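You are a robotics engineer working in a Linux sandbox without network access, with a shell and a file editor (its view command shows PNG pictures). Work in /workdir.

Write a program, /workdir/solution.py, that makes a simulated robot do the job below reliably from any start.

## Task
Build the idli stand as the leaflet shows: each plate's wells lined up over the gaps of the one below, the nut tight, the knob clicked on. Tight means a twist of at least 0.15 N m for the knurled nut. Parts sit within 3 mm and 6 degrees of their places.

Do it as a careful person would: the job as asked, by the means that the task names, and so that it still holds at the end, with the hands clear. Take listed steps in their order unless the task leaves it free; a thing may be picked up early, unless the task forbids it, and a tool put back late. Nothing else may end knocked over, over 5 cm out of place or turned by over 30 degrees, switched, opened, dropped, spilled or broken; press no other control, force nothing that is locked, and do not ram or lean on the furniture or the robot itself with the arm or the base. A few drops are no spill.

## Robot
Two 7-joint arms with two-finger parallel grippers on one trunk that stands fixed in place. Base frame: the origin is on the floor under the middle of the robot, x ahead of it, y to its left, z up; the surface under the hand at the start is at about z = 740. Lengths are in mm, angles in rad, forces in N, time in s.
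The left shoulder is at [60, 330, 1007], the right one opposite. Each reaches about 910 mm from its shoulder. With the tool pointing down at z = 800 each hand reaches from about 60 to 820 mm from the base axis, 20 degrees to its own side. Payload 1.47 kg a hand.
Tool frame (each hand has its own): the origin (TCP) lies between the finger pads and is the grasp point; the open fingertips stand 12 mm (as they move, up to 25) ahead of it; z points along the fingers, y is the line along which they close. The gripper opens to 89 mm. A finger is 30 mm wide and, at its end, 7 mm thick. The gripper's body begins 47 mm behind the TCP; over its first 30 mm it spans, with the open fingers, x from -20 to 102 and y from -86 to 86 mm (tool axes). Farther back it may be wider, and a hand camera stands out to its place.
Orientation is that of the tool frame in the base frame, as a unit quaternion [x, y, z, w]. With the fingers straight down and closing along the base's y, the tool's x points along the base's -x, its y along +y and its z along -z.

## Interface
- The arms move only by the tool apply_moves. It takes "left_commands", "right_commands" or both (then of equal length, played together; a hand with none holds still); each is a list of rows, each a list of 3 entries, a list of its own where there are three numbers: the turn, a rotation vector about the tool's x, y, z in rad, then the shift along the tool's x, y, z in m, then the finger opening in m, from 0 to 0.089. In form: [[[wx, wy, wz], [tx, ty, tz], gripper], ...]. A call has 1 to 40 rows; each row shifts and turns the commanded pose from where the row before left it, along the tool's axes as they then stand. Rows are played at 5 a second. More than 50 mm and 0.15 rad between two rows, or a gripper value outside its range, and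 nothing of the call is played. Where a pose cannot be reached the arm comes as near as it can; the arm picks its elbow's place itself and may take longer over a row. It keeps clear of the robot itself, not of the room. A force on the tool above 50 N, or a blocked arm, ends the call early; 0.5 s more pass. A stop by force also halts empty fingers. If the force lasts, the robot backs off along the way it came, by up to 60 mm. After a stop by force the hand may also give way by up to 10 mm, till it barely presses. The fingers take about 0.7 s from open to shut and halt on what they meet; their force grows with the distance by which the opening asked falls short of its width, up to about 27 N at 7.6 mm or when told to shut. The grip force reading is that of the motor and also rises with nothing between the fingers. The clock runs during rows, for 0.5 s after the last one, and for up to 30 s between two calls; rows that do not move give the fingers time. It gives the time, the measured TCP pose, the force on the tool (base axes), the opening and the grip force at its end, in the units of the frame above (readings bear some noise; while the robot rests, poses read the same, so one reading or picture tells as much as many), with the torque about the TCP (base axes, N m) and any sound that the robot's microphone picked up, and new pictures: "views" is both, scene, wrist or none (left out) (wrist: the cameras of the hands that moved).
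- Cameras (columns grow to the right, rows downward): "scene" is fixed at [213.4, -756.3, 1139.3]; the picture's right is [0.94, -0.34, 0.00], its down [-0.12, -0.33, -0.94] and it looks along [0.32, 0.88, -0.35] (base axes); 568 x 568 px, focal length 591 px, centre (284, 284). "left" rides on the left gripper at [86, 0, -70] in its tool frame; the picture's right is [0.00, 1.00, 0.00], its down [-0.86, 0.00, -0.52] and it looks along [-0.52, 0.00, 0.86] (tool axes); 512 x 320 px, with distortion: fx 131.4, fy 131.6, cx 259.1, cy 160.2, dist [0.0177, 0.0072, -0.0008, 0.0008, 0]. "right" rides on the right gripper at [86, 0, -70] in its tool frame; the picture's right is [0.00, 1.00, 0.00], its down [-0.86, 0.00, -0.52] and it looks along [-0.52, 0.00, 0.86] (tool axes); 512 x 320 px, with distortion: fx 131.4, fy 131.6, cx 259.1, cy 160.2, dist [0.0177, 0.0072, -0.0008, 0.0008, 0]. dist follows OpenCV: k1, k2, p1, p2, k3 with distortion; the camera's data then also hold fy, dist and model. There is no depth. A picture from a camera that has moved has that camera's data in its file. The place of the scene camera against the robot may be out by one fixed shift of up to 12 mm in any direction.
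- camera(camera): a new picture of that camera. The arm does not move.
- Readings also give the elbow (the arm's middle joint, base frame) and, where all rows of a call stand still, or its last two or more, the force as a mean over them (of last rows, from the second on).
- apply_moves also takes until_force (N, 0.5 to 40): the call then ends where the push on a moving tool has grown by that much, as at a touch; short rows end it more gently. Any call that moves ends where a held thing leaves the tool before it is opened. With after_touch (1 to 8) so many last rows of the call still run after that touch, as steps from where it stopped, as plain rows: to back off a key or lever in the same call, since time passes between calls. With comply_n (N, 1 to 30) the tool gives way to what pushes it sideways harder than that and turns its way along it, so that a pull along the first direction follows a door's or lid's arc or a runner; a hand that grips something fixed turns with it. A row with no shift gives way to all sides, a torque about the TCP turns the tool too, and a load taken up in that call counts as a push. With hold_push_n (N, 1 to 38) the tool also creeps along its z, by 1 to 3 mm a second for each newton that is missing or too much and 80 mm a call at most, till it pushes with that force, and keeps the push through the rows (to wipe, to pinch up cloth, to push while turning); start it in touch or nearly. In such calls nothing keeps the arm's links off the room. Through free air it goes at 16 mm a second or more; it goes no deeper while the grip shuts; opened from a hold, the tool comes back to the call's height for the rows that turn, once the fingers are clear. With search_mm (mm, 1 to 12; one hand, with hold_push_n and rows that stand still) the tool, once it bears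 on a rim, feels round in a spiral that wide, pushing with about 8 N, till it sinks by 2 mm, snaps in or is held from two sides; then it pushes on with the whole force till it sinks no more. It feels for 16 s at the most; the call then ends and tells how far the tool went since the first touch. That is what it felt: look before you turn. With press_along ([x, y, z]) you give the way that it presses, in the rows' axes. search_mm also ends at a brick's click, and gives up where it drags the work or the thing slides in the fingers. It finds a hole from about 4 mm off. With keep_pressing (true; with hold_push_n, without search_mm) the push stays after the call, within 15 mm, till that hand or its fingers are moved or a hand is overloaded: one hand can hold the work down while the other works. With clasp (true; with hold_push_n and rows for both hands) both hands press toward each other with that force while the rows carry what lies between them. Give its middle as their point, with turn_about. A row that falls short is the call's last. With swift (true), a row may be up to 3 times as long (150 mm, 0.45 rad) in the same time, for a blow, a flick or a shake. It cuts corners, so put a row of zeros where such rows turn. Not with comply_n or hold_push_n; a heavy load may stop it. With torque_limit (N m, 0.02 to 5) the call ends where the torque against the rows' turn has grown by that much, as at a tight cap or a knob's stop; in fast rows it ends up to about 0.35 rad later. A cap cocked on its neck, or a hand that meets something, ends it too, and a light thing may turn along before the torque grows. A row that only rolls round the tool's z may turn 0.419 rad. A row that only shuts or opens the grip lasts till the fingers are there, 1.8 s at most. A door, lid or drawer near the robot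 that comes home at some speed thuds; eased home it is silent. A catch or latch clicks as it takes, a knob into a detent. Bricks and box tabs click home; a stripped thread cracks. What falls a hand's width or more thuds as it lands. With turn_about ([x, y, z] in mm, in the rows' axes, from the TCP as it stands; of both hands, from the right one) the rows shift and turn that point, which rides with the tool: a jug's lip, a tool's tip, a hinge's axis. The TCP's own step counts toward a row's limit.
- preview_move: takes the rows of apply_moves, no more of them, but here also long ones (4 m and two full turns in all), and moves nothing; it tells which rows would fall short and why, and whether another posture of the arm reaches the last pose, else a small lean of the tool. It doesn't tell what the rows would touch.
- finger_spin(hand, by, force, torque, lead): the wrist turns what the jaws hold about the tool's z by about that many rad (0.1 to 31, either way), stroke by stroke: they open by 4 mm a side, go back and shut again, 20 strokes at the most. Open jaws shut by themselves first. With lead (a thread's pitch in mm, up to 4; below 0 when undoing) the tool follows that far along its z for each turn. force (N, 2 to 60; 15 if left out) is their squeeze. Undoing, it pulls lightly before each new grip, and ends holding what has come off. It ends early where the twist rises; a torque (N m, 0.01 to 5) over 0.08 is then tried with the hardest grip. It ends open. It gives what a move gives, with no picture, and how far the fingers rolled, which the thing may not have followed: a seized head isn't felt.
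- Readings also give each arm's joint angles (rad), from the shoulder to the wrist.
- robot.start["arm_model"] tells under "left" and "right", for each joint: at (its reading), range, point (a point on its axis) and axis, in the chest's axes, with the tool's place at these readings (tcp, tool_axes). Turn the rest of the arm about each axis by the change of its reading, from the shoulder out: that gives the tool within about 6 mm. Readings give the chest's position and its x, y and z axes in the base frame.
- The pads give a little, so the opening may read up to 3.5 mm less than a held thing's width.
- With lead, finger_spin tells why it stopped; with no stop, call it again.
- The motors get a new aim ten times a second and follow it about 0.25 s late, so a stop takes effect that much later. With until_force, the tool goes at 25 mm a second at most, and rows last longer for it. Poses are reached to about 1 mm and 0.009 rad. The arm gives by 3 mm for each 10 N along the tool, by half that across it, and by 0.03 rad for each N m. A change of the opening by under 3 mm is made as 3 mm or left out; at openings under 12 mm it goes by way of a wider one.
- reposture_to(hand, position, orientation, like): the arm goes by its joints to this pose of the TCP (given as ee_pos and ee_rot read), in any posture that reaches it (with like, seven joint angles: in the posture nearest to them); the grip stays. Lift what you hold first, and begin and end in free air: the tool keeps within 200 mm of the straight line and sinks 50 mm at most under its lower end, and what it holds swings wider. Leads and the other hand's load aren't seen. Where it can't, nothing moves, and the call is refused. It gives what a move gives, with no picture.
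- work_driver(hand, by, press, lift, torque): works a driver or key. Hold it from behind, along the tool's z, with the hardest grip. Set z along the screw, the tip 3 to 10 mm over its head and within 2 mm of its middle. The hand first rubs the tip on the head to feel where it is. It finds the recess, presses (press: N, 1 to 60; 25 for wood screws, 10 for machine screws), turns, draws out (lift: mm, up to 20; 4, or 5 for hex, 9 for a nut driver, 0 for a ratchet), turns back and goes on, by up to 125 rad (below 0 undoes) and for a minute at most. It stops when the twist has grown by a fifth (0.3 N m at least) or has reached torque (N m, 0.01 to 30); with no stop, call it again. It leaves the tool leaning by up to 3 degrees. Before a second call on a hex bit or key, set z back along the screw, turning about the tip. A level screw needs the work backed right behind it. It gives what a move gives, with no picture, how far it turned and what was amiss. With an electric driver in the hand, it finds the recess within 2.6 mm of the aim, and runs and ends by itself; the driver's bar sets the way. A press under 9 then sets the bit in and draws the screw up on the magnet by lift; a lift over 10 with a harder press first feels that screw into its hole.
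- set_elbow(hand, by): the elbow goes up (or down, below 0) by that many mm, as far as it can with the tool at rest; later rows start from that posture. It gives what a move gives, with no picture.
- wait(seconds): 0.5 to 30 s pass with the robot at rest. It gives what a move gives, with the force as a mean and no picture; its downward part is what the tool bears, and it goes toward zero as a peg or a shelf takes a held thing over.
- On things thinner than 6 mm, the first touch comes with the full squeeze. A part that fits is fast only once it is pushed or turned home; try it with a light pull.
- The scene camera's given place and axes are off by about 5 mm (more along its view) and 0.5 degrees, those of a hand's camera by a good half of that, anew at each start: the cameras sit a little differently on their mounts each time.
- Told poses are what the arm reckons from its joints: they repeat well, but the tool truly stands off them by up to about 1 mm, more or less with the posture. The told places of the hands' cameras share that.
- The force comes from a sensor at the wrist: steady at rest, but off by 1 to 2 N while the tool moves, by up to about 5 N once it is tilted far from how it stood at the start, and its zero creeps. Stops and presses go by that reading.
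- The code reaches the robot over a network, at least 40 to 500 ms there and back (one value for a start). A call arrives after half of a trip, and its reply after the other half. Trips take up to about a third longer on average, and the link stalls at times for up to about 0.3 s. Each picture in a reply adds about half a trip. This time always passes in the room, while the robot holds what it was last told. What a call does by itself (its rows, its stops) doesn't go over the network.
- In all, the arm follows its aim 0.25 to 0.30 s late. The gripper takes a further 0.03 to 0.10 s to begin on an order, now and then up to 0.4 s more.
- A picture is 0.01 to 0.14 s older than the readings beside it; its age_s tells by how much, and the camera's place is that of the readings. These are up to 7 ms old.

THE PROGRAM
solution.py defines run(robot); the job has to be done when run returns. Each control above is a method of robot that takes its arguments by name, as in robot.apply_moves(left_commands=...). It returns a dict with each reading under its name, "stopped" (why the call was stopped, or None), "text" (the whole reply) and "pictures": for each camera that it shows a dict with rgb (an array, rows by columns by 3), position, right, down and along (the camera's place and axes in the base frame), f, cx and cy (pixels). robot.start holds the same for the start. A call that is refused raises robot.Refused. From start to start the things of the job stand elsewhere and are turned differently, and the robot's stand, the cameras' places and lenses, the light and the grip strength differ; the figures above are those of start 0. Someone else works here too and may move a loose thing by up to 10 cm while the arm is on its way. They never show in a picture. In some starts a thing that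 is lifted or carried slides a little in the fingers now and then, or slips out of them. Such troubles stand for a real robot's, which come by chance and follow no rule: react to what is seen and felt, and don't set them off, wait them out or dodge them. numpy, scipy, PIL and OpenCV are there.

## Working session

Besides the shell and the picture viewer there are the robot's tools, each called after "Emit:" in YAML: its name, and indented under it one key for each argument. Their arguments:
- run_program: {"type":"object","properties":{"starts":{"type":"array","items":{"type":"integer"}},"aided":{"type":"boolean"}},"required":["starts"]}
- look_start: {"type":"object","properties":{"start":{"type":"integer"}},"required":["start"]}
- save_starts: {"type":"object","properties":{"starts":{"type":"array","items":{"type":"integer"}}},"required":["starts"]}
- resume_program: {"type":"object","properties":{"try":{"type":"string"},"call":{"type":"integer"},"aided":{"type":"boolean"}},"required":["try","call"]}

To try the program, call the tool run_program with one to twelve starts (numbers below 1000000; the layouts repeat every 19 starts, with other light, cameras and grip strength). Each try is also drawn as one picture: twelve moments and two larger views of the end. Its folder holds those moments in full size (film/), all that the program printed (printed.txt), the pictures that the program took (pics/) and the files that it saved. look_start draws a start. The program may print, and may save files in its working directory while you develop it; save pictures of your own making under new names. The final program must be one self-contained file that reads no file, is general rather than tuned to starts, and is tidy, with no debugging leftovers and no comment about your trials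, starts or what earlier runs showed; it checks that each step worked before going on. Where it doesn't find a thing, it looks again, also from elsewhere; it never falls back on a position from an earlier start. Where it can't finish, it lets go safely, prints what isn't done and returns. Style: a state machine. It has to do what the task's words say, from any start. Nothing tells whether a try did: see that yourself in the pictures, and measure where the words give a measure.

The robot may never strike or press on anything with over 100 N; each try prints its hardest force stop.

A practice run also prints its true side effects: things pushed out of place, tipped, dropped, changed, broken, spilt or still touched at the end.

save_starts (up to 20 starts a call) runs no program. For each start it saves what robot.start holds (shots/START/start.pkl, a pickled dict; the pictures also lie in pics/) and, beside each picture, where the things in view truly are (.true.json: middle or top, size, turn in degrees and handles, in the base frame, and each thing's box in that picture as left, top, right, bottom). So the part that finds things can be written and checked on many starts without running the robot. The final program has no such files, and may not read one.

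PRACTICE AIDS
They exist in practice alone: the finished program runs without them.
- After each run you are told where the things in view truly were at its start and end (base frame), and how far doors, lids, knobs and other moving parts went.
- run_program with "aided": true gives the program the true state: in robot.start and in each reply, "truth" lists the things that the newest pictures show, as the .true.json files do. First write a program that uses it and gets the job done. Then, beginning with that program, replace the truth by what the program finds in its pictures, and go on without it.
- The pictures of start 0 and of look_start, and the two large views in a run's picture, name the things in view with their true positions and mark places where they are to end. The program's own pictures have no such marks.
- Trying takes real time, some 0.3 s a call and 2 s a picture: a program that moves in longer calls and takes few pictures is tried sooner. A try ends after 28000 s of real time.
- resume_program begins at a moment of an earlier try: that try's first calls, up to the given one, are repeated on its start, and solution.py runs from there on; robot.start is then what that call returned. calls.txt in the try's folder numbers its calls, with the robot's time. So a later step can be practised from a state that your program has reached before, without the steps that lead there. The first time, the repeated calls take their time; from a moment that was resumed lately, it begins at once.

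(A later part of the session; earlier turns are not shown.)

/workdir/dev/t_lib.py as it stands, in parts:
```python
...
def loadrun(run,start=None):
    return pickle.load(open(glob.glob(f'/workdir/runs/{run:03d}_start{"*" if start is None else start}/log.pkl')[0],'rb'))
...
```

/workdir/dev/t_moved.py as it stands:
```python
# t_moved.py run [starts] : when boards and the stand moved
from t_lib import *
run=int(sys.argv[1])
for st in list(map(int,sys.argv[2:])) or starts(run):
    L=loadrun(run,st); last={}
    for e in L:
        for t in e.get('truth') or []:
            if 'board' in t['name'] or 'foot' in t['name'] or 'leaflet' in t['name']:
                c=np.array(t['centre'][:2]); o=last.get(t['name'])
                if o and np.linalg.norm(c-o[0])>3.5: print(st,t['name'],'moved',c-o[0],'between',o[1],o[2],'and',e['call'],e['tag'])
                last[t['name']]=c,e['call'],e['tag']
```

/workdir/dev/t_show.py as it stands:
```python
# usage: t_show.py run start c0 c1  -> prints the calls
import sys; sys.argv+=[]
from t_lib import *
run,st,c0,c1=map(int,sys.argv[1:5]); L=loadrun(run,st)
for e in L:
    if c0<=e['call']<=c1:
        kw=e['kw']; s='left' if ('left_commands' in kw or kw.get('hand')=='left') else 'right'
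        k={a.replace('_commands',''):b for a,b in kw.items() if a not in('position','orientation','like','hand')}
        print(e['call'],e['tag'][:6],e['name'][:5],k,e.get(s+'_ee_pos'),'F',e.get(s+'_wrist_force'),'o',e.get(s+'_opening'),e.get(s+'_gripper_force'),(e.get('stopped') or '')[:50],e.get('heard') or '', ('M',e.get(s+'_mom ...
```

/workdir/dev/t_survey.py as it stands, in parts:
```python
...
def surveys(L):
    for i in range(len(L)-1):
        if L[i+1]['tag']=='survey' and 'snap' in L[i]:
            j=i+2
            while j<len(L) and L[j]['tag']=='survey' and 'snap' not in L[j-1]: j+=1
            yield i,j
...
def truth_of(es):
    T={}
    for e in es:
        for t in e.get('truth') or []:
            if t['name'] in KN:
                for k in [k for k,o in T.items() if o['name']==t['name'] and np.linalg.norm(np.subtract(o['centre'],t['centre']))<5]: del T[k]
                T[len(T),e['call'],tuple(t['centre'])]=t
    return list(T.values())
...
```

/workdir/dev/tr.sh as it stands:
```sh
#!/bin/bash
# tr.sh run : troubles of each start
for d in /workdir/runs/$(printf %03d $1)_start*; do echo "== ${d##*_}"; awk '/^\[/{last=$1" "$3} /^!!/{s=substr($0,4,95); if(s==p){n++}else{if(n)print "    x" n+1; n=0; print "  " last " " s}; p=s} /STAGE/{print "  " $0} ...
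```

Emit:
run_program:
  starts: [133,139,140,141,143,144,145,146,147,149,150,151]
  aided: true

```text
start 133: the program ran to its end; ended at 1352 s after 528 calls; force stops 0; side effects: none; picture: runs/027_start133/film.png
truly, at the start (base frame, mm): idli stand foot middle [568.0, 110.0, 832.0], turned -73.0 degrees; idli plate middle [443.0, 461.0, 759.0], turned 100.0 degrees; brass spacer middle [636.0, 512.0, 755.0], turned 145.0 degrees; idli plate middle [443.0, 289.0, 759.0], turned 165.0 degrees; brass spacer middle [585.0, 250.0, 759.0], turned 90.0 degrees; idli plate middle [597.0, 375.0, 759.0], turned 130.0 degrees; brass spacer middle [645.0, 250.0, 759.0], turned 90.0 degrees; idli plate middle [443.0, -69.0, 759.0], turned -170.0 degrees; brass spacer middle [585.0, -30.0, 759.0], turned 90.0 degrees; idli plate middle [443.0, -241.0, 759.0], turned 115.0 degrees; brass spacer middle [565.0, -286.0, 755.0], turned -50.0 degrees; drip hood middle [597.0, -155.0, 759.0], turned 90.0 degrees; knurled nut middle [645.0, -30.0, 755.0], turned 90.0 degrees; black lifting knob middle [645.0, -280.0, 764.0], turned 90.0 degrees; hood board middle [520.0, -155.0, 749.0], turned -90.0 degrees; plate board middle [520.0, 375.0, 749.0], turned -90.0 degrees
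truly, at the end (base frame, mm): idli stand foot middle [571.0, 110.0, 832.0], turned -77.0 degrees; idli plate middle [571.0, 110.0, 838.0], turned 96.0 degrees; idli plate middle [571.0, 111.0, 767.0], turned 160.0 degrees; idli plate middle [571.0, 110.0, 815.0], turned 157.0 degrees; idli plate middle [571.0, 110.0, 791.0], turned -141.0 degrees; idli plate middle [571.0, 110.0, 862.0], turned 156.0 degrees; drip hood middle [571.0, 110.0, 886.0], turned 86.0 degrees; knurled nut middle [571.0, 110.0, 902.0], turned -24.0 degrees; black lifting knob middle [571.0, 110.0, 928.0], turned 90.0 degrees; plate board middle [520.0, 375.0, 749.0], turned -90.0 degrees; folded orange t-shirt middle [535.0, -695.0, 771.0], turned -89.0 degrees; folded white t-shirt middle [545.0, -691.0, 750.0], turned -91.0 degrees
The idli stand is built.

start 139: the program ran to its end; ended at 1203 s after 453 calls; force stops 0; side effects: none; picture: runs/027_start139/film.png
truly, at the start (base frame, mm): idli stand foot middle [542.0, 146.0, 832.0], turned 87.0 degrees; idli plate middle [404.0, 566.0, 758.0], turned 9.0 degrees; brass spacer middle [573.0, 585.0, 755.0], turned 9.0 degrees; idli plate middle [443.0, 339.0, 759.0], turned 165.0 degrees; brass spacer middle [608.0, 293.0, 755.0], turned -41.0 degrees; idli plate middle [597.0, 425.0, 759.0], turned 130.0 degrees; brass spacer middle [645.0, 300.0, 759.0], turned 90.0 degrees; idli plate middle [437.0, -17.0, 759.0], turned -171.0 degrees; brass spacer middle [638.0, 31.0, 755.0], turned 44.0 degrees; idli plate middle [434.0, -189.0, 759.0], turned 114.0 degrees; brass spacer middle [575.0, -231.0, 759.0], turned 89.0 degrees; drip hood middle [589.0, -106.0, 759.0], turned 89.0 degrees; knurled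 nut middle [705.0, -141.0, 746.0], turned -15.0 degrees; black lifting knob middle [685.0, -236.0, 755.0], turned 102.0 degrees; hood board middle [512.0, -104.0, 749.0], turned -91.0 degrees; plate board middle [520.0, 425.0, 749.0], turned -90.0 degrees
truly, at the end (base frame, mm): idli stand foot middle [543.0, 146.0, 832.0], turned 76.0 degrees; idli plate middle [542.0, 146.0, 863.0], turned -59.0 degrees; idli plate middle [543.0, 146.0, 791.0], turned 123.0 degrees; idli plate middle [542.0, 147.0, 839.0], turned 122.0 degrees; idli plate middle [542.0, 147.0, 767.0], turned -176.0 degrees; idli plate middle [542.0, 146.0, 815.0], turned -176.0 degrees; drip hood middle [543.0, 146.0, 887.0], turned 71.0 degrees; knurled nut middle [543.0, 146.0, 903.0], turned -39.0 degrees; black lifting knob middle [543.0, 146.0, 928.0], turned 102.0 degrees; plate board middle [520.0, 425.0, 749.0], turned -90.0 degrees; folded orange t-shirt middle [535.0, -645.0, 771.0], turned -89.0 degrees; folded white t-shirt middle [545.0, -641.0, 750.0], turned -91.0 degrees
The idli stand is built.

start 140: the program ran to its end; ended at 1121 s after 441 calls; force stops 0; side effects: none; picture: runs/027_start140/film.png
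truly, at the start (base frame, mm): idli stand foot middle [524.0, 162.0, 832.0], turned -92.0 degrees; idli plate middle [443.0, 511.0, 759.0], turned 100.0 degrees; brass spacer middle [633.0, 577.0, 755.0], turned -11.0 degrees; idli plate middle [443.0, 339.0, 759.0], turned 165.0 degrees; brass spacer middle [585.0, 300.0, 759.0], turned 90.0 degrees; idli plate middle [597.0, 425.0, 759.0], turned 130.0 degrees; brass spacer middle [645.0, 300.0, 759.0], turned 90.0 degrees; idli plate middle [443.0, -19.0, 759.0], turned -170.0 degrees; brass spacer middle [585.0, 20.0, 759.0], turned 90.0 degrees; idli plate middle [443.0, -191.0, 759.0], turned 115.0 degrees; brass spacer middle [585.0, -230.0, 759.0], turned 90.0 degrees; drip hood middle [597.0, -105.0, 759.0], turned 90.0 degrees; knurled nut middle [645.0, 20.0, 755.0], turned 90.0 degrees; black lifting knob middle [692.0, -218.0, 755.0], turned 122.0 degrees; hood board middle [520.0, -105.0, 749.0], turned -90.0 degrees; plate board middle [520.0, 425.0, 749.0], turned -90.0 degrees
truly, at the end (base frame, mm): idli stand foot middle [523.0, 161.0, 832.0], turned -95.0 degrees; idli plate middle [524.0, 161.0, 838.0], turned 130.0 degrees; idli plate middle [523.0, 161.0, 791.0], turned 131.0 degrees; idli plate middle [523.0, 161.0, 815.0], turned 70.0 degrees; idli plate middle [523.0, 162.0, 767.0], turned -168.0 degrees; idli plate middle [523.0, 161.0, 862.0], turned 70.0 degrees; drip hood middle [523.0, 161.0, 886.0], turned 79.0 degrees; knurled nut middle [523.0, 161.0, 902.0], turned -29.0 degrees; black lifting knob middle [523.0, 161.0, 928.0], turned 122.0 degrees; plate board middle [520.0, 425.0, 749.0], turned -90.0 degrees; folded orange t-shirt middle [535.0, -644.0, 771.0], turned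 -89.0 degrees; folded white t-shirt middle [545.0, -640.0, 750.0], turned -91.0 degrees
The idli stand is built.

start 141: the program ran to its end; ended at 719 s after 381 calls; force stops 0; side effects: none; picture: runs/027_start141/film.png
truly, at the start (base frame, mm): idli stand foot middle [599.0, 114.0, 832.0], turned -94.0 degrees; idli plate middle [446.0, 481.0, 759.0], turned -104.0 degrees; brass spacer middle [667.0, 537.0, 755.0], turned -131.0 degrees; idli plate middle [493.0, 289.0, 759.0], turned 165.0 degrees; brass spacer middle [635.0, 250.0, 759.0], turned 90.0 degrees; idli plate middle [647.0, 375.0, 759.0], turned 130.0 degrees; brass spacer middle [695.0, 250.0, 759.0], turned 90.0 degrees; idli plate middle [493.0, -69.0, 759.0], turned -170.0 degrees; brass spacer middle [635.0, -30.0, 759.0], turned 90.0 degrees; idli plate middle [493.0, -241.0, 759.0], turned 115.0 degrees; brass spacer middle [651.0, -279.0, 758.0], turned 36.0 degrees; drip hood middle [647.0, -155.0, 759.0], turned 90.0 degrees; knurled nut middle [691.0, -18.0, 755.0], turned 121.0 degrees; black lifting knob middle [802.0, -284.0, 755.0], turned 176.0 degrees; plate board middle [570.0, 375.0, 749.0], turned -90.0 degrees; hood board middle [570.0, -155.0, 749.0], turned -90.0 degrees
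truly, at the end (base frame, mm): idli stand foot middle [603.0, 113.0, 832.0], turned -93.0 degrees; idli plate middle [446.0, 481.0, 759.0], turned -104.0 degrees; brass spacer middle [667.0, 537.0, 755.0], turned -131.0 degrees; idli plate middle [603.0, 114.0, 767.0], turned 143.0 degrees; brass spacer middle [635.0, 250.0, 759.0], turned 90.0 degrees; idli plate middle [647.0, 375.0, 759.0], turned 130.0 degrees; brass spacer middle [695.0, 250.0, 759.0], turned 90.0 degrees; idli plate middle [493.0, -69.0, 759.0], turned -170.0 degrees; brass spacer middle [635.0, -30.0, 759.0], turned 90.0 degrees; idli plate middle [493.0, -241.0, 759.0], turned 115.0 degrees; brass spacer middle [651.0, -279.0, 758.0], turned 36.0 degrees; drip hood middle [647.0, -155.0, 759.0], turned 90.0 degrees; knurled nut middle [691.0, -18.0, 755.0], turned 121.0 degrees; black lifting knob middle [802.0, -284.0, 755.0], turned 176.0 degrees; plate board middle [570.0, 375.0, 749.0], turned -90.0 degrees; folded orange t-shirt middle [585.0, -695.0, 771.0], turned -89.0 degrees
Not done: plate (step 1), spacer (step 2

start 143: the program ran to its end; ended at 1668 s after 856 calls; force stops 0; side effects: none; picture: runs/027_start143/film.png
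truly, at the start (base frame, mm): idli stand foot middle [661.0, 5.0, 832.0], turned -10.0 degrees; idli plate middle [500.0, 374.0, 759.0], turned 174.0 degrees; brass spacer middle [627.0, 408.0, 755.0], turned -118.0 degrees; idli plate middle [543.0, 189.0, 759.0], turned 165.0 degrees; brass spacer middle [685.0, 150.0, 759.0], turned 90.0 degrees; idli plate middle [697.0, 275.0, 759.0], turned 130.0 degrees; brass spacer middle [761.0, 146.0, 757.0], turned 94.0 degrees; idli plate middle [543.0, -169.0, 759.0], turned -170.0 degrees; brass spacer middle [685.0, -130.0, 759.0], turned 90.0 degrees; idli plate middle [543.0, -341.0, 759.0], turned 115.0 degrees; brass spacer middle [685.0, -380.0, 759.0], turned 90.0 degrees; drip hood middle [697.0, -255.0, 759.0], turned 90.0 degrees; knurled nut middle [849.0, -344.0, 746.0], turned -110.0 degrees; black lifting knob middle [737.0, -373.0, 764.0], turned 42.0 degrees; hood board middle [620.0, -255.0, 749.0], turned -90.0 degrees; striped tea towel middle [166.0, 780.0, 987.0], its own corners [[307.0, 787.0, 862.0], [32.0, 793.0, 861.0], [32.0, 771.0, 870.0], [305.0, 775.0, 869.0]], 6% lying open
truly, at the end (base frame, mm): idli stand foot middle [660.0, 5.0, 832.0], turned -10.0 degrees; idli plate middle [660.0, 5.0, 863.0], turned 163.0 degrees; idli plate middle [660.0, 6.0, 767.0], turned 164.0 degrees; idli plate middle [660.0, 6.0, 839.0], turned 104.0 degrees; idli plate middle [660.0, 6.0, 791.0], turned -136.0 degrees; idli plate middle [660.0, 6.0, 815.0], turned 163.0 degrees; drip hood middle [660.0, 5.0, 887.0], turned 97.0 degrees; knurled nut middle [660.0, 5.0, 910.0], turned -125.0 degrees; black lifting knob middle [737.0, -373.0, 764.0], turned 42.0 degrees; plate board middle [620.0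, 275.0, 749.0], turned -90.0 degrees; hood board middle [620.0, -255.0, 749.0], turned -90.0 degrees
Not done: tightening the nut, knob (step

start 144: the program ran to its end; ended at 2536 s after 1088 calls; force stops 0; side effects: none; picture: runs/027_start144/film.png
truly, at the start (base frame, mm): idli stand foot middle [615.0, 106.0, 832.0], turned -99.0 degrees; idli plate middle [543.0, 461.0, 759.0], turned 100.0 degrees; brass spacer middle [730.0, 509.0, 755.0], turned 94.0 degrees; idli plate middle [543.0, 289.0, 759.0], turned 165.0 degrees; brass spacer middle [685.0, 250.0, 759.0], turned 90.0 degrees; idli plate middle [697.0, 375.0, 759.0], turned 130.0 degrees; brass spacer middle [745.0, 250.0, 759.0], turned 90.0 degrees; idli plate middle [537.0, -71.0, 759.0], turned -173.0 degrees; brass spacer middle [882.0, -191.0, 746.0], turned 142.0 degrees; idli plate middle [528.0, -243.0, 759.0], turned 112.0 degrees; brass spacer middle [795.0, -275.0, 746.0], turned 115.0 degrees; drip hood middle [687.0, -165.0, 759.0], turned 87.0 degrees; knurled nut middle [741.0, -43.0, 755.0], turned 87.0 degrees; black lifting knob middle [728.0, -293.0, 764.0], turned 87.0 degrees; hood board middle [610.0, -161.0, 749.0], turned -93.0 degrees; plate board middle [620.0, 375.0, 749.0], turned -90.0 degrees
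truly, at the end (base frame, mm): idli stand foot middle [617.0, 109.0, 832.0], turned -103.0 degrees; idli plate middle [617.0, 109.0, 838.0], turned 115.0 degrees; idli plate middle [618.0, 109.0, 791.0], turned 116.0 degrees; idli plate middle [618.0, 109.0, 815.0], turned 55.0 degrees; idli plate middle [617.0, 109.0, 767.0], turned 177.0 degrees; idli plate middle [618.0, 109.0, 862.0], turned 55.0 degrees; drip hood middle [618.0, 109.0, 886.0], turned 78.0 degrees; knurled nut middle [617.0, 109.0, 902.0], turned -34.0 degrees; black lifting knob middle [728.0, -293.0, 764.0], turned 87.0 degrees; plate board middle [620.0, 375.0, 749.0], turned -90.0 degrees; folded orange t-shirt middle [635.0, -694.0, 771.0], turned -89.0 degrees; folded white t-shirt middle [645.0, -690.0, 750.0], turned -91.0 degrees
Not done: knob (step 13)

start 145: the program ran to its end; ended at 1254 s after 432 calls; force stops 0; side effects: none; picture: runs/027_start145/film.png
truly, at the start (base frame, mm): idli stand foot middle [515.0, 114.0, 832.0], turned -75.0 degrees; idli plate middle [393.0, 461.0, 759.0], turned 100.0 degrees; brass spacer middle [577.0, 520.0, 755.0], turned 30.0 degrees; idli plate middle [346.0, 203.0, 756.0], turned 100.0 degrees; brass spacer middle [553.0, 233.0, 755.0], turned 161.0 degrees; idli plate middle [547.0, 375.0, 759.0], turned 130.0 degrees; brass spacer middle [595.0, 250.0, 759.0], turned 90.0 degrees; idli plate middle [393.0, -69.0, 759.0], turned -170.0 degrees; brass spacer middle [535.0, -30.0, 759.0], turned 90.0 degrees; idli plate middle [393.0, -241.0, 759.0], turned 115.0 degrees; brass spacer middle [535.0, -280.0, 759.0], turned 90.0 degrees; drip hood middle [547.0, -155.0, 759.0], turned 90.0 degrees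; knurled nut middle [595.0, -30.0, 755.0], turned 90.0 degrees; black lifting knob middle [595.0, -280.0, 764.0], turned 90.0 degrees; hood board middle [470.0, -155.0, 749.0], turned -90.0 degrees; plate board middle [470.0, 375.0, 749.0], turned -90.0 degrees
truly, at the end (base frame, mm): idli stand foot middle [515.0, 115.0, 832.0], turned -77.0 degrees; idli plate middle [515.0, 115.0, 862.0], turned 72.0 degrees; idli plate middle [515.0, 115.0, 791.0], turned 133.0 degrees; idli plate middle [515.0, 115.0, 815.0], turned 72.0 degrees; idli plate middle [516.0, 115.0, 767.0], turned -167.0 degrees; idli plate middle [515.0, 115.0, 838.0], turned 132.0 degrees; drip hood middle [515.0, 115.0, 886.0], turned 79.0 degrees; knurled nut middle [515.0, 115.0, 902.0], turned -23.0 degrees; black lifting knob middle [515.0, 115.0, 928.0], turned 90.0 degrees; plate board middle [470.0, 375.0, 749.0], turned -90.0 degrees; folded orange t-shirt middle [485.0, -695.0, 771.0], turned -89.0 degrees; folded white t-shirt middle [495.0, -691.0, 750.0], turned -91.0 degrees; red napkin middle [628.0, 676.0, 755.0], its own corners [[659.0, 710.0, 741.0], [709.0, 660.0, 741.0], [672.0, 598.0, 741.0], [536.0, 752.0, 741.0]], 32% lying open
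The idli stand is built.

start 146: the program ran to its end; ended at 1183 s after 474 calls; force stops 0; side effects: none; picture: runs/027_start146/film.png
truly, at the start (base frame, mm): idli stand foot middle [661.0, 201.0, 832.0], turned -88.0 degrees; idli plate middle [543.0, 561.0, 759.0], turned 100.0 degrees; brass spacer middle [668.0, 634.0, 755.0], turned 157.0 degrees; idli plate middle [478.0, 227.0, 750.0], turned -77.0 degrees; brass spacer middle [688.0, 332.0, 755.0], turned -84.0 degrees; idli plate middle [697.0, 475.0, 759.0], turned 130.0 degrees; brass spacer middle [744.0, 335.0, 758.0], turned 173.0 degrees; idli plate middle [527.0, 29.0, 759.0], turned -170.0 degrees; brass spacer middle [668.0, 69.0, 759.0], turned 90.0 degrees; idli plate middle [528.0, -143.0, 759.0], turned 115.0 degrees; brass spacer middle [652.0, -184.0, 755.0], turned -10.0 degrees; drip hood middle [681.0, -56.0, 759.0], turned 90.0 degrees; knurled nut middle [728.0, 70.0, 755.0], turned 90.0 degrees; black lifting knob middle [789.0, -165.0, 755.0], turned -84.0 degrees; hood board middle [604.0, -56.0, 749.0], turned -90.0 degrees; plate board middle [620.0, 475.0, 749.0], turned -90.0 degrees
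truly, at the end (base frame, mm): idli stand foot middle [661.0, 200.0, 832.0], turned -91.0 degrees; idli plate middle [661.0, 199.0, 815.0], turned 56.0 degrees; idli plate middle [661.0, 199.0, 791.0], turned -123.0 degrees; idli plate middle [661.0, 199.0, 838.0], turned 115.0 degrees; idli plate middle [662.0, 199.0, 767.0], turned 177.0 degrees; idli plate middle [662.0, 200.0, 862.0], turned 175.0 degrees; drip hood middle [661.0, 200.0, 886.0], turned 87.0 degrees; knurled nut middle [661.0, 200.0, 902.0], turned -17.0 degrees; black lifting knob middle [661.0, 200.0, 928.0], turned -69.0 degrees; plate board middle [620.0, 475.0, 749.0], turned -90.0 degrees; folded orange t-shirt middle [635.0, -594.0, 771.0], turned -89.0 degrees; folded white t-shirt middle [645.0, -590.0, 750.0], turned -91.0 degrees
The idli stand is built.

start 147: the program ran to its end; ended at 1322 s after 490 calls; force stops 0; side effects: none; picture: runs/027_start147/film.png
truly, at the start (base frame, mm): idli stand foot middle [643.0, 165.0, 832.0], turned -88.0 degrees; idli plate middle [491.0, 573.0, 759.0], turned -80.0 degrees; brass spacer middle [633.0, 583.0, 755.0], turned -17.0 degrees; idli plate middle [543.0, 339.0, 759.0], turned 165.0 degrees; brass spacer middle [687.0, 282.0, 755.0], turned 118.0 degrees; idli plate middle [697.0, 425.0, 759.0], turned 130.0 degrees; brass spacer middle [745.0, 300.0, 759.0], turned 90.0 degrees; idli plate middle [528.0, -20.0, 759.0], turned -169.0 degrees; brass spacer middle [670.0, 20.0, 759.0], turned 91.0 degrees; idli plate middle [530.0, -192.0, 759.0], turned 116.0 degrees; brass spacer middle [672.0, -230.0, 759.0], turned 91.0 degrees; drip hood middle [683.0, -105.0, 759.0], turned 91.0 degrees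; knurled nut middle [730.0, 21.0, 755.0], turned 91.0 degrees; black lifting knob middle [798.0, -216.0, 755.0], turned -180.0 degrees; hood board middle [606.0, -106.0, 749.0], turned -89.0 degrees; plate board middle [620.0, 425.0, 749.0], turned -90.0 degrees
truly, at the end (base frame, mm): idli stand foot middle [643.0, 163.0, 832.0], turned -95.0 degrees; idli plate middle [643.0, 163.0, 862.0], turned 172.0 degrees; idli plate middle [644.0, 163.0, 815.0], turned 173.0 degrees; idli plate middle [643.0, 163.0, 838.0], turned 112.0 degrees; idli plate middle [643.0, 163.0, 791.0], turned 113.0 degrees; drip hood middle [643.0, 163.0, 886.0], turned 88.0 degrees; knurled nut middle [643.0, 163.0, 902.0], turned -35.0 degrees; black lifting knob middle [643.0, 163.0, 928.0], turned -165.0 degrees; plate board middle [620.0, 425.0, 749.0], turned -90.0 degrees; folded orange t-shirt middle [635.0, -645.0, 771.0], turned -89.0 degrees; folded white t-shirt middle [645.0, -641.0, 750.0], turned -91.0 degrees
The idli stand is built.

start 149: the program ran to its end; ended at 905 s after 409 calls; force stops 0; side effects: none; picture: runs/027_start149/film.png
truly, at the start (base frame, mm): idli stand foot middle [523.0, 111.0, 832.0], turned -174.0 degrees; idli plate middle [385.0, 427.0, 759.0], turned -25.0 degrees; brass spacer middle [591.0, 552.0, 749.0], turned 21.0 degrees; idli plate middle [347.0, 209.0, 755.0], turned -1.0 degrees; brass spacer middle [562.0, 318.0, 755.0], turned 10.0 degrees; idli plate middle [637.0, 424.0, 757.0], turned 4.0 degrees; brass spacer middle [517.0, 295.0, 755.0], turned -122.0 degrees; idli plate middle [393.0, -69.0, 759.0], turned -170.0 degrees; brass spacer middle [535.0, -30.0, 759.0], turned 90.0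 degrees; idli plate middle [380.0, -253.0, 759.0], turned 94.0 degrees; brass spacer middle [535.0, -280.0, 759.0], turned 90.0 degrees; drip hood middle [547.0, -155.0, 759.0], turned 90.0 degrees; knurled nut middle [702.0, -223.0, 746.0], turned -59.0 degrees; black lifting knob middle [595.0, -280.0, 764.0], turned 90.0 degrees; plate board middle [470.0, 375.0, 749.0], turned -90.0 degrees; hood board middle [470.0, -155.0, 749.0], turned -90.0 degrees
truly, at the end (base frame, mm): idli stand foot middle [529.0, 107.0, 832.0], turned -174.0 degrees; idli plate middle [529.0, 107.0, 839.0], turned -57.0 degrees; brass spacer middle [591.0, 552.0, 749.0], turned 21.0 degrees; idli plate middle [528.0, 107.0, 791.0], turned 0.0 degrees; idli plate middle [529.0, 107.0, 767.0], turned -180.0 degrees; idli plate middle [529.0, 107.0, 815.0], turned 60.0 degrees; drip hood middle [547.0, -155.0, 759.0], turned 90.0 degrees; knurled nut middle [702.0, -223.0, 746.0], turned -59.0 degrees; black lifting knob middle [595.0, -280.0, 764.0], turned 90.0 degrees; plate board middle [470.0, 375.0, 749.0], turned -90.0 degrees; folded orange t-shirt middle [485.0, -695.0, 771.0], turned -89.0 degrees; folded white t-shirt middle [495.0, -691.0, 750.0], turned -91.0 degrees; red napkin middle [628.0, 676.0, 755.0], its own corners [[659.0, 710.0, 741.0], [709.0, 660.0, 741.0], [672.0, 598.0, 741.0], [536.0, 752.0, 741.0]], 32% lying open
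Not done: plate (step 7), spacer (step 8

start 150: the program ran to its end; ended at 1476 s after 627 calls; force stops 0; side effects: none; picture: runs/027_start150/film.png
truly, at the start (base frame, mm): idli stand foot middle [433.0, 112.0, 832.0], turned -10.0 degrees; idli plate middle [343.0, 461.0, 759.0], turned 100.0 degrees; brass spacer middle [548.0, 556.0, 749.0], turned -168.0 degrees; idli plate middle [313.0, 289.0, 759.0], turned 0.0 degrees; brass spacer middle [485.0, 250.0, 759.0], turned 90.0 degrees; idli plate middle [517.0, 421.0, 759.0], turned 174.0 degrees; brass spacer middle [545.0, 250.0, 759.0], turned 90.0 degrees; idli plate middle [343.0, -69.0, 759.0], turned -170.0 degrees; brass spacer middle [485.0, -30.0, 759.0], turned 90.0 degrees; idli plate middle [343.0, -241.0, 759.0], turned 115.0 degrees; brass spacer middle [484.0, -263.0, 757.0], turned 153.0 degrees; drip hood middle [497.0, -155.0, 759.0], turned 90.0 degrees; knurled nut middle [717.0, -166.0, 746.0], turned 91.0 degrees; black lifting knob middle [545.0, -280.0, 764.0], turned 90.0 degrees; plate board middle [420.0, 375.0, 749.0], turned -90.0 degrees; hood board middle [420.0, -155.0, 749.0], turned -90.0 degrees
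truly, at the end (base frame, mm): idli stand foot middle [433.0, 112.0, 832.0], turned -16.0 degrees; idli plate middle [433.0, 112.0, 814.0], turned 68.0 degrees; idli plate middle [434.0, 112.0, 791.0], turned 9.0 degrees; idli plate middle [433.0, 112.0, 838.0], turned 128.0 degrees; idli plate middle [434.0, 112.0, 767.0], turned -170.0 degrees; idli plate middle [433.0, 112.0, 862.0], turned 68.0 degrees; drip hood middle [434.0, 113.0, 886.0], turned 91.0 degrees; knurled nut middle [433.0, 112.0, 902.0], turned -17.0 degrees; plate board middle [420.0, 375.0, 749.0], turned -90.0 degrees; folded orange t-shirt middle [435.0, -695.0, 771.0], turned -89.0 degrees; folded white t-shirt middle [445.0, -691.0, 750.0], turned -91.0 degrees; red napkin middle [578.0, 676.0, 755.0], its own corners [[609.0, 710.0, 741.0], [659.0, 660.0, 741.0], [622.0, 598.0, 741.0], [486.0, 752.0, 741.0]], 32% lying open; hood board middle [420.0, -155.0, 749.0], turned -90.0 degrees
The idli stand is built.

start 151: the program ran to its end; ended at 1605 s after 825 calls; force stops 0; side effects: none; picture: runs/027_start151/film.png
truly, at the start (base frame, mm): idli stand foot middle [489.0, 4.0, 832.0], turned 106.0 degrees; idli plate middle [341.0, 424.0, 757.0], turned 89.0 degrees; brass spacer middle [574.0, 407.0, 755.0], turned 27.0 degrees; idli plate middle [393.0, 189.0, 759.0], turned 165.0 degrees; brass spacer middle [535.0, 150.0, 759.0], turned 90.0 degrees; idli plate middle [547.0, 275.0, 759.0], turned 130.0 degrees; brass spacer middle [577.0, 148.0, 755.0], turned -137.0 degrees; idli plate middle [393.0, -169.0, 759.0], turned -170.0 degrees; brass spacer middle [535.0, -130.0, 759.0], turned 90.0 degrees; idli plate middle [393.0, -341.0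, 759.0], turned 115.0 degrees; brass spacer middle [549.0, -369.0, 755.0], turned 92.0 degrees; drip hood middle [547.0, -255.0, 759.0], turned 90.0 degrees; knurled nut middle [595.0, -130.0, 755.0], turned 90.0 degrees; black lifting knob middle [595.0, -380.0, 764.0], turned 90.0 degrees; plate board middle [470.0, 275.0, 749.0], turned -90.0 degrees; hood board middle [470.0, -255.0, 749.0], turned -90.0 degrees
truly, at the end (base frame, mm): idli stand foot middle [488.0, 4.0, 832.0], turned 106.0 degrees; idli plate middle [487.0, 4.0, 863.0], turned 59.0 degrees; brass spacer middle [563.0, 33.0, 749.0], turned -98.0 degrees; idli plate middle [488.0, 4.0, 791.0], turned 120.0 degrees; idli plate middle [488.0, 4.0, 839.0], turned 119.0 degrees; idli plate middle [488.0, 4.0, 767.0], turned 179.0 degrees; idli plate middle [488.0, 4.0, 815.0], turned 179.0 degrees; drip hood middle [547.0, -254.0, 759.0], turned 90.0 degrees; knurled nut middle [595.0, -128.0, 755.0], turned 90.0 degrees; black lifting knob middle [597.0, -379.0, 764.0], turned 90.0 degrees; plate board middle [470.0, 275.0, 749.0], turned -90.0 degrees; hood board middle [471.0, -253.0, 749.0], turned -90.0 degrees; red napkin middle [628.0, 577.0, 755.0], its own corners [[659.0, 610.0, 741.0], [709.0, 560.0, 741.0], [672.0, 499.0, 741.0], [536.0, 652.0, 741.0]], 32% lying open; folded orange t-shirt middle [485.0, -794.0, 771.0], turned -89.0 degrees; folded white t-shirt middle [495.0, -790.0, 750.0], turned -91.0 degrees
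Not done: spacer (step 10), hood (step 1
```

```bash
cd /workdir/dev; ./tr.sh 27 | cut -c1-130; python3 t_moved.py 27
```

```text
== start133
  [13 c525 The idli stand is built.
== start139
  [13 c450 The idli stand is built.
== start140
  [13 c438 The idli stand is built.
== start141
  [0 c33 thread: the plate has left the fingers
  [0 c39 regrip: the plate is not on the rod
  [0 c103 approach: the plate is not where it was seen
    x6
  [0 c370 Not done: plate (step 1), spacer (step 2), plate (step 3), spacer (step 4), plate (step 5), spa
== start143
  [11 t837 c372 cpu1] choose nut right [ 850.9 -344.3  746. ] cost 0.17 STAGE
  [11 c379 choose: no nut is in sight and in reach
  [11 t935 c430 cpu1] choose nut right [ 848. -344.  746.] cost 0.18 STAGE
    x2
  [12 c511 screw: no arm reaches the nut from above
    x8
  [12 c851 Not done: tightening the nut, knob (step 13)
== start144
  [1 c77 approach: the spacer is not where it was seen
  [8 c327 choose: no plate is in sight and in reach
  [9 t977 c401 cpu1] choose spacer right [ 878.5 -189.1  746.5] cost 0.44 STAGE
  [10 t1104 c452 cpu1] choose hood left [588.5 177.9 806. ] cost 1.91 STAGE
  [10 c452 approach: the hood is not where it was seen
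    x3
  [12 c720 choose: no knob is in sight and in reach
  [12 c768 approach: the knob is not where it was seen
  [12 c828 choose: no knob is in sight and in reach
    x2
  [12 c922 approach: the knob is not where it was seen
  [12 c982 choose: no knob is in sight and in reach
    x2
  [12 c1078 approach: the knob is not where it was seen
  [12 c1078 Not done: knob (step 13)
== start145
  [13 c430 The idli stand is built.
== start146
  [13 c471 The idli stand is built.
== start147
  [13 c487 The idli stand is built.
== start149
  [1 c48 grasp: the spacer has left the fingers
    x2
  [6 c326 seat: the plate has left the fingers
  [6 c334 seat: the plate does not go down to its seat
  [6 c397 set_down: the plate cannot be brought to its place as it is held
    x6
  [6 c402 Not done: plate (step 7), spacer (step 8), plate (step 9), spacer (step 10), hood (step 11), nu
== start150
  [4 c185 approach: the plate is not where it was seen
  [13 c624 The idli stand is built.
== start151
  [1 c48 grasp: the spacer has left the fingers
  [7 c349 carry: the spacer has left the fingers
  [7 t844 c406 cpu8] choose spacer right [ 513.8 -122.   757.4] cost 1.46 STAGE
  [9 c479 choose: no spacer is in sight and in reach
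    x8
  [9 c820 Not done: spacer (step 10), hood (step 11), nut (step 12), knob (step 13)
141 idli stand foot moved [ 4. -1.] between 33 carry and 54 survey
```

```bash
cd /workdir/dev; head -34 ../runs/027_start141/trace.txt | cut -c1-170; python3 t_show.py 27 141 31 42 | cut -c1-170; echo; awk '/c372/{p=1} p' ../runs/027_start143/trace.txt | cut -c1-150 | head -12;  python3 t_drop.py 27
```

```text
     stand [600.5 114.7] yaw 0.0 65
     stand [ 633.  -163.6] yaw 0.0 19
     stand [ 660.1 -150.6] yaw 0.0 13
     stand [484.2 -79.1] yaw 0.0 30
     stand [ 505.7 -238.2] yaw 0.0 31
     stand [667.6 394.7] yaw 0.0 29
     stand [517.3 -74.3] yaw 0.0 30
     stand [ 475.8 -248.8] yaw 0.0 27
     stand [ 491.7 -268.2] yaw 0.0 23
[0 t24 c16 cpu5] survey [600.5 114.7] h(644,-156) p(648,375) p(493,-69) p(492,-242) p(446,481) p(494,289) s(697,250) s(637,250) s(650,-277) s(635,-30) s(665,535) n(690,-1
[0 t24 c16 cpu3] choose plate right [494.1 289.4 759.9] cost 0.87 
     part [494.  289.1 756.3] tilt 1 [62. 55.]
     part [493.9 289.1 756.4] tilt 1 [62. 55. 52.]
[0 t50 c25 cpu1] approach 
     held [0.  0.  0.1] 0.1 deg [50.]
[0 t58 c30 cpu0] grasp open 20.7
     held [-0.1  0.6 -4.4] 3.0 deg [49.]
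     held [ 0.  -0.   0.2] 0.3 deg [54.]
     stand [600.5 114.1] yaw 0.0 54
[0 t66 c33 cpu1] carry 
!! thread: the plate has left the fingers
[0 t78 c39 cpu0] recover 
!! regrip: the plate is not on the rod
[0 t97 c47 cpu0] recover 
     stand [603.6 113.6] yaw 0.0 39
     stand [ 632.2 -160.2] yaw 0.0 11
     stand [ 668.5 -156. ] yaw 0.0 12
     stand [502.6 -58. ] yaw 0.0 36
     stand [ 507.6 -233.6] yaw 0.0 31
     stand [ 470.6 -238. ] yaw 0.0 24
     stand [480.4 -63.5] yaw 0.0 32
     stand [ 646.7 -140.4] yaw 0.0 15
     stand [661.5 389.2] yaw 0.0 31
[0 t191 c103 cpu11] survey [603.6 113.6] h(648,-155) p(493,-241) p(647,376) p(493,-70) p(514,184) p(446,482) s(695,250) s(635,250) s(637,-30) s(669,541) s(650,-277) n(693
31 carry apply {'right': 14} [487.8, 222.2, 989.2] F [-0.3, -0.6, -0.3] o 20.7 27.5   
32 carry apply {'right': 3, 'views': 'wrist'} [487.9, 222.1, 989.0] F [-0.5, -0.7, -0.3] o 20.7 27.0   
33 carry apply {'right': 9, 'views': 'wrist'} [599.5, 111.4, 993.6] F [-0.4, -0.6, -0.4] o 20.7 27.1   
34 thread apply {'right': 3} [599.5, 110.1, 993.6] F [-0.5, -0.5, -0.4] o 20.7 26.9   
35 thread apply {'right': 5} [599.7, 110.5, 971.9] F [-0.4, -0.4, -0.3] o 20.7 26.9   
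36 thread apply {'right': 4} [599.6, 110.6, 968.6] F [-0.6, -0.7, -0.3] o 20.7 27.0   
37 thread apply {'right': 4} [599.8, 110.8, 966.1] F [-0.5, -0.6, -0.2] o 20.7 26.4   
38 thread apply {'right': 19, 'until_force': 2.2} [599.6, 111.3, 957.0] F [-0.4, -0.6, 0.8] o 0.0 20.1 stopped in row 17 (right hand): the force on the t thud 
39 recove apply {'right': 2} [599.5, 111.3, 956.9] F [-0.3, -0.7, 0.7] o 34.0 0.1   
40 regrip apply {'right': 3} [599.0, 110.4, 957.2] F [-0.5, -0.7, 0.6] o 34.0 0.0   
41 regrip apply {'right': 9, 'until_force': 3} [599.4, 109.9, 930.2] F [-0.4, -0.5, 0.6] o 34.0 0.2   
42 regrip apply {'right': 2} [599.1, 110.2, 929.7] F [-1.5, -0.2, 0.7] o 7.6 27.0   

[11 t837 c372 cpu0] release 
[11 t837 c372 cpu1] choose nut right [ 850.9 -344.3  746. ] cost 0.17 STAGE
     part [ 849.3 -340.2  737.2] tilt 14 [84. 71.]
[11 t851 c379 cpu1] approach 
!! choose: no nut is in sight and in reach
[11 t851 c379 cpu0] recover 
     stand [660.    5.3] yaw 0.0 70
     stand [660.    5.3] yaw 0.0 70
[11 t935 c430 cpu2] survey [660.    5.3] n(848,-344) k(738,-374)
[11 t935 c430 cpu1] choose nut right [ 848. -344.  746.] cost 0.18 STAGE
     part [ 850.1 -340.   735.8] tilt 15 [83. 70.]
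[11 t947 c435 cpu1] approach 
141 0 c47 real thread: the plate has left  -> [] seat 766.0 
149 1 c54 real grasp: the spacer has left  -> [('r142', 'z759', 'tilt0')] seat 777.0 OK
149 5 c228 real grasp: the spacer has left  -> [('r391', 'z759', 'tilt0')] seat 825.0 OK
149 6 326 real seat: the plate has left th -> no survey
151 1 c54 real grasp: the spacer has left  -> [('r128', 'z758', 'tilt90')] seat 777.0 OK
151 7 c351 real carry: the spacer has left  -> [('r82', 'z749', 'tilt90')] seat 849.0 OK
```

```bash
cd /workdir/dev; grep -v "     stand" ../runs/027_start141/trace.txt | sed -n 14,50p | cut -c1-120; python3 - <<'E'
from t_survey import *
L=loadrun(27,141)
print([e['text'][-330:] for e in L if e['call']==38][0])
for i,j in list(surveys(L))[1:3]: print(i,j,[(t['centre'],t['tilt']) for t in truth_of(L[i+1:j]) if t['name']=='idli plate'])
print([e['call'] for e in L if e.get('pictures') and 100<e['call']<125])
E
```

```text
[0 t97 c47 cpu0] recover 
[0 t191 c103 cpu11] survey [603.6 113.6] h(648,-155) p(493,-241) p(647,376) p(493,-70) p(514,184) p(446,482) s(695,250) 
[0 t191 c103 cpu1] choose plate left [514.4 184.4 804. ] cost 0.94 
     part [515.8 184.1 803.1] tilt 118 [15. 13.]
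!! approach: the plate is not where it was seen
[0 t219 c112 cpu0] recover 
[0 t297 c160 cpu11] survey [603.8 113.2] h(648,-154) p(578,44) p(647,375) p(493,-241) p(493,-69) p(446,481) s(637,-30) s
[0 t297 c160 cpu1] choose plate right [577.8  43.8 801.9] cost 1.20 
     part [575.8  51.5 792. ] tilt 50 [20. 21.]
!! approach: the plate is not where it was seen
[0 t319 c166 cpu0] recover 
[0 t390 c210 cpu11] survey [604.  112.7] h(648,-155) p(580,170) p(648,376) p(493,-242) p(446,482) p(494,-70) s(637,-30) 
[0 t390 c210 cpu1] choose plate left [580.4 169.6 795.9] cost 1.03 
     part [582.9 169.7 790.8] tilt 53 [33. 25.]
!! approach: the plate is not where it was seen
[0 t417 c218 cpu0] recover 
[0 t490 c264 cpu11] survey [603.9 112.9] h(648,-154) p(528,218) p(493,-241) p(648,376) p(493,-70) p(446,481) s(637,-30) 
[0 t490 c264 cpu1] choose plate right [528.  218.1 806.9] cost 1.04 
     part [533.4 223.8 809.2] tilt 99 [15. 17.]
!! approach: the plate is not where it was seen
[0 t512 c270 cpu0] recover 
[0 t593 c320 cpu12] survey [603.9 113.1] h(647,-154) p(545,32) p(647,375) p(493,-241) p(493,-69) p(446,482) s(637,-30) s
[0 t593 c320 cpu1] choose plate right [545.1  31.9 803.5] cost 1.12 
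     part [547.2  35.7 800.3] tilt 116 [12. 15.]
!! approach: the plate is not where it was seen
[0 t615 c326 cpu0] recover 
[0 t686 c370 cpu12] survey [604.2 112.9] h(647,-155) p(580,170) p(648,376) p(494,-70) p(493,-242) p(446,482) s(637,-30) 
[0 t686 c370 cpu1] choose plate left [579.9 169.8 796.4] cost 1.03 
     part [579.3 166.8 796.9] tilt 52 [26. 27.]
!! approach: the plate is not where it was seen
!! Not done: plate (step 1), spacer (step 2), plate (step 3), spacer (step 4), plate (step 5), spacer (step 6), plate (s
[0 t719 c381 cpu0] finish 
nts allow a turn about the tool's z of: [1.222, -5.934]
chest position: [-0.1, 0.1, 1007.1]
chest axes: [[1.0, 0.0, 0.0], [0.0, 1.0, 0.0], [0.0, 0.0, 1.0]]
heard: thud
stopped in row 17 (right hand): the force on the tool changed by as much as was asked; the commanded pose now lies on the row's line, as far along as the tool got
47 104 [([446.0, 481.0, 759.0], 0), ([603.0, 114.0, 767.0], 0), ([647.0, 375.0, 759.0], 0), ([493.0, -69.0, 759.0], 0), ([493.0, -241.0, 759.0], 0)]
112 161 [([446.0, 481.0, 759.0], 0), ([603.0, 114.0, 767.0], 0), ([647.0, 375.0, 759.0], 0), ([493.0, -69.0, 759.0], 0), ([493.0, -241.0, 759.0], 0)]
[103, 111, 112, 117, 119, 121, 123]
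```

```bash
cd /workdir/dev; python3 t_show.py 27 141 42 48 | cut -c1-200; echo; awk '/c31[0-9]/{p=1} p' ../runs/027_start149/trace.txt | cut -c1-130 | head -24;  python3 t_show.py 27 149 324 340 | cut -c1-170
```

```text
42 regrip apply {'right': 2} [599.1, 110.2, 929.7] F [-1.5, -0.2, 0.7] o 7.6 27.0   
43 regrip apply {'right': 2} [599.3, 110.3, 930.1] F [-0.5, -0.6, 0.8] o 34.0 0.0   
44 regrip apply {'right': 40, 'until_force': 3} [601.7, 109.4, 812.3] F [-0.5, -0.6, 0.7] o 34.0 0.0   
45 regrip apply {'right': 3, 'until_force': 3} [602.3, 109.6, 804.1] F [-0.4, -0.6, 0.7] o 34.0 0.1   
46 regrip apply {'right': 2} [602.7, 110.2, 806.5] F [-0.2, -0.3, 4.3] o 8.0 26.5   
47 regrip apply {'right': 2} [602.0, 109.5, 803.7] F [-0.4, -0.5, 0.6] o 33.6 0.0   
48 survey apply {'right': 4} [595.6, 87.6, 836.2] F [-0.5, -0.5, 0.4] o 33.6 0.0   

[6 t688 c313 cpu1] approach 
     held [0.  0.  0.5] 5.1 deg [54.]
[6 t698 c318 cpu0] grasp open 19.5
     held [-0.   0.  -4.1] 1.3 deg [58.]
     held [ 0.   0.  -0.1] 0.2 deg [60.]
     stand [522.4 109.9] yaw 30.0 75
[6 t708 c321 cpu1] carry 
     feel False [522.3 110.3 915. ] dF [ 0.5 -0.1 -0.2]
[6 t719 c326 cpu0] thread [522.3 110.3 915. ] 
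     feel False [522.2 109.7 887.8] dF [-0.2 -0.1  0.1]
!! seat: the plate has left the fingers
[6 t727 c329 cpu0] recover 
[6 t735 c334 cpu0] regrip 
     feel False [522.2 109.4 844.3] dF [0. 0. 0.]
     feel True [522.3 109.7 841.8] dF [ 0.  -0.5  2.1]
     held [-0.7  0.2  8.1] 12.2 deg [46.]
     feel True [522.5 110.  850.3] dF [0.5 0.9 1.3]
     held [ 0.  -0.   0.2] 1.7 deg [42.]
     feel True [522.5 109.2 850.1] dF [0.2 0.2 0.8]
     held [0.  0.  0.1] 0.8 deg [43.]
     feel True [522.7 109.4 850.4] dF [ 0.1 -0.4  1.1]
     held [-0.   0.   0.4] 0.3 deg [41.]
     feel True [523.6 109.7 850.5] dF [0.6 1.1 2. ]
     held [-0.  -0.  -0.2] 0.7 deg [45.]
324 thread apply {'left': 4} [524.3, 113.8, 966.7] F [0.2, 0.0, -0.4] o 19.2 27.5   
325 thread apply {'left': 4} [524.7, 113.8, 964.0] F [-0.2, 0.0, -0.2] o 19.2 27.9   
326 thread apply {'left': 19, 'until_force': 2.2} [523.9, 114.5, 951.6] F [0.3, -0.1, -0.4] o 19.2 27.9   
327 seat apply {'left': 18, 'until_force': 3.5} [523.8, 113.9, 924.4] F [0.1, -0.2, -0.3] o 19.2 27.8   
328 seat apply {'left': 11, 'until_force': 3.5} [524.1, 114.1, 886.1] F [-0.2, 0.4, 0.5] o 8.0 27.8 stopped in row 11 (left hand): the force on the to  
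329 recove apply {'left': 2} [524.1, 114.1, 886.1] F [-0.1, -0.2, 0.3] o 33.5 0.0   
330 regrip apply {'left': 3} [524.1, 114.1, 886.1] F [-0.2, -0.2, 0.4] o 33.5 0.0   
331 regrip apply {'left': 4, 'until_force': 3} [524.1, 113.7, 874.5] F [0.2, -0.3, 0.8] o 33.5 0.1   
332 regrip apply {'left': 2} [523.9, 113.4, 874.3] F [0.0, 0.0, 0.8] o 19.2 27.4   
333 regrip apply {'left': 3, 'views': 'wrist'} [523.9, 113.4, 874.3] F [0.1, 0.0, 0.8] o 19.2 28.3   
334 regrip apply {'left': 4} [523.9, 113.5, 876.8] F [0.0, 0.0, -0.6] o 19.2 27.4   
335 seat apply {'left': 1, 'until_force': 3.5} [523.9, 113.5, 876.7] F [0.0, 0.0, -0.6] o 19.2 28.0   
336 seat apply {'left': 15, 'until_force': 3.5} [523.9, 113.9, 874.2] F [0.0, -0.5, 1.5] o 19.2 28.2 stopped in row 7 (left hand): the force on the too  
337 seat apply {'left': 3, 'views': 'wrist'} [523.9, 113.9, 874.2] F [0.1, -0.2, 1.0] o 19.2 28.0   
338 seat apply {'left': 11} [531.2, 113.7, 875.2] F [0.1, 1.0, 0.5] o 19.2 27.9   
339 seat apply {'left': 3} [531.3, 113.7, 875.1] F [-2.7, 0.2, 0.8] o 19.2 28.1   
340 seat apply {'left': 28} [531.5, 113.4, 873.2] F [-2.3, 0.3, 6.6] o 19.2 28.0   
```

```bash
cd /workdir/dev; grep "survey\|choose\|!!\|part \[" ../runs/027_start144/trace.txt | awk '/c3[0-9][0-9] /{p=1} p' | cut -c1-135 | head -64; head -12 ../runs/027_start144/trace.txt | grep survey | cut -c1-260
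```

```text
[8 t888 c370 cpu10] survey [615.2 108.2] h(588,178) p(528,-244) s(878,-189) s(738,-24) n(743,-47) n(640,-292)
[8 t888 c370 cpu1] choose plate right [ 527.5 -243.7  753.5] cost 0.93 
     part [ 527.  -242.2  757.2] tilt 0 [72. 67.]
     part [ 527.  -242.3  757.2] tilt 0 [71. 67. 67.]
[9 t977 c401 cpu1] choose spacer right [ 878.5 -189.1  746.5] cost 0.44 STAGE
     part [ 882.  -189.5  737.9] tilt 0 [86. 84.]
     part [ 882.  -189.7  738. ] tilt 0 [85. 84. 85.]
[9 t1022 c419 cpu2] choose spacer right [538.2 -69.3 752.2] cost 0.64 
     part [538.9 -71.  747.9] tilt 1 [83. 86.]
[9 t1038 c425 cpu2] choose spacer right [538.9 -71.1 754.4] cost 0.62 
     part [538.1 -68.  747.3] tilt 2 [86. 88.]
     part [538.  -68.2 747.8] tilt 2 [84. 87. 84.]
[10 t1104 c452 cpu1] choose hood left [588.5 177.9 806. ] cost 1.91 STAGE
     part [586.2 173.4 800.3] tilt 55 [35. 36.]
!! approach: the hood is not where it was seen
[10 t1223 c515 cpu8] survey [616.7 108.2] h(542,206) s(736,-268) s(711,-312) s(509,-79) s(730,-23) n(743,-47) n(640,-289)
[10 t1223 c515 cpu1] choose hood left [542.3 205.7 811.6] cost 1.09 
     part [539.5 229.9 806.6] tilt 95 [23. 25.]
!! approach: the hood is not where it was seen
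[10 t1338 c568 cpu9] survey [616.9 108.1] h(565,223) s(639,-25) s(530,-26) s(743,-23)
[10 t1338 c568 cpu1] choose hood left [565.3 223.2 806.5] cost 0.98 
     part [565.6 199.5 802.5] tilt 89 [34. 28.]
!! approach: the hood is not where it was seen
[10 t1456 c625 cpu9] survey [616.6 108.3] h(685,-165) s(533,-26) s(579,-318) s(733,-23) s(736,-267) n(743,-47)
[10 t1456 c625 cpu1] choose hood right [ 685.2 -165.1  761.4] cost 0.93 
     part [ 686.9 -163.8  757.5] tilt 0 [72. 72.]
     part [ 686.8 -163.8  757.5] tilt 0 [72. 72. 72.]
[11 t1540 c656 cpu1] choose nut right [743.3 -46.5 746. ] cost 1.78 
     part [741.6 -41.6 748.4] tilt 0 [72. 82.]
     part [741.8 -41.6 748.3] tilt 0 [72. 82. 73.]
[12 t1596 c680 cpu0] choose 
!! choose: no knob is in sight and in reach
[12 t1903 c768 cpu3] survey [616.8 108. ] s(708,-312) k(639,-280)
[12 t1903 c768 cpu1] choose knob right [ 639.3 -280.2  755.5] cost 0.64 
     part [ 643.9 -279.9  740.3] tilt 43 [24. 21.]
!! approach: the knob is not where it was seen
[12 t2023 c828 cpu3] survey [616.9 107.9] s(461,-270)
!! choose: no knob is in sight and in reach
[12 t2124 c879 cpu3] survey [616.7 108.4] s(528,-26) s(741,-328) s(507,-26) s(574,-320) s(736,-267) s(479,-28) s(677,-74)
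!! choose: no knob is in sight and in reach
[12 t2206 c922 cpu2] survey [617.2 108.2] k(686,-280)
[12 t2206 c922 cpu1] choose knob right [ 686.4 -280.1  755.5] cost 0.64 
     part [ 702.9 -279.7  734.9] tilt 9 [19. 25.]
!! approach: the knob is not where it was seen
[12 t2327 c982 cpu2] survey [616.9 107.8] s(708,-315) s(464,-268)
!! choose: no knob is in sight and in reach
[12 t2425 c1033 cpu2] survey [616.9 107.9] s(525,-26) s(505,-26) s(576,-318) s(741,-330) s(482,-28)
!! choose: no knob is in sight and in reach
[12 t2510 c1078 cpu2] survey [617.  108.2] s(646,-25) k(686,-280)
[12 t2510 c1078 cpu1] choose knob right [ 686.4 -280.2  755.5] cost 0.65 
     part [ 712.9 -276.   741.9] tilt 38 [26. 20.]
!! approach: the knob is not where it was seen
!! Not done: knob (step 13)
[0 t28 c15 cpu5] survey [616.2 106.3] p(697,375) p(528,-244) p(543,461) p(538,-72) p(544,288) s(745,250) s(685,250) s(727,507) s(879,-194) s(712,-314) s(738,-263) s(705,-268) s(789,-279) s(468,-135) s(720,-258) s(792,-262) s(692,-317) s(730,-319) s(754,-120) k
```

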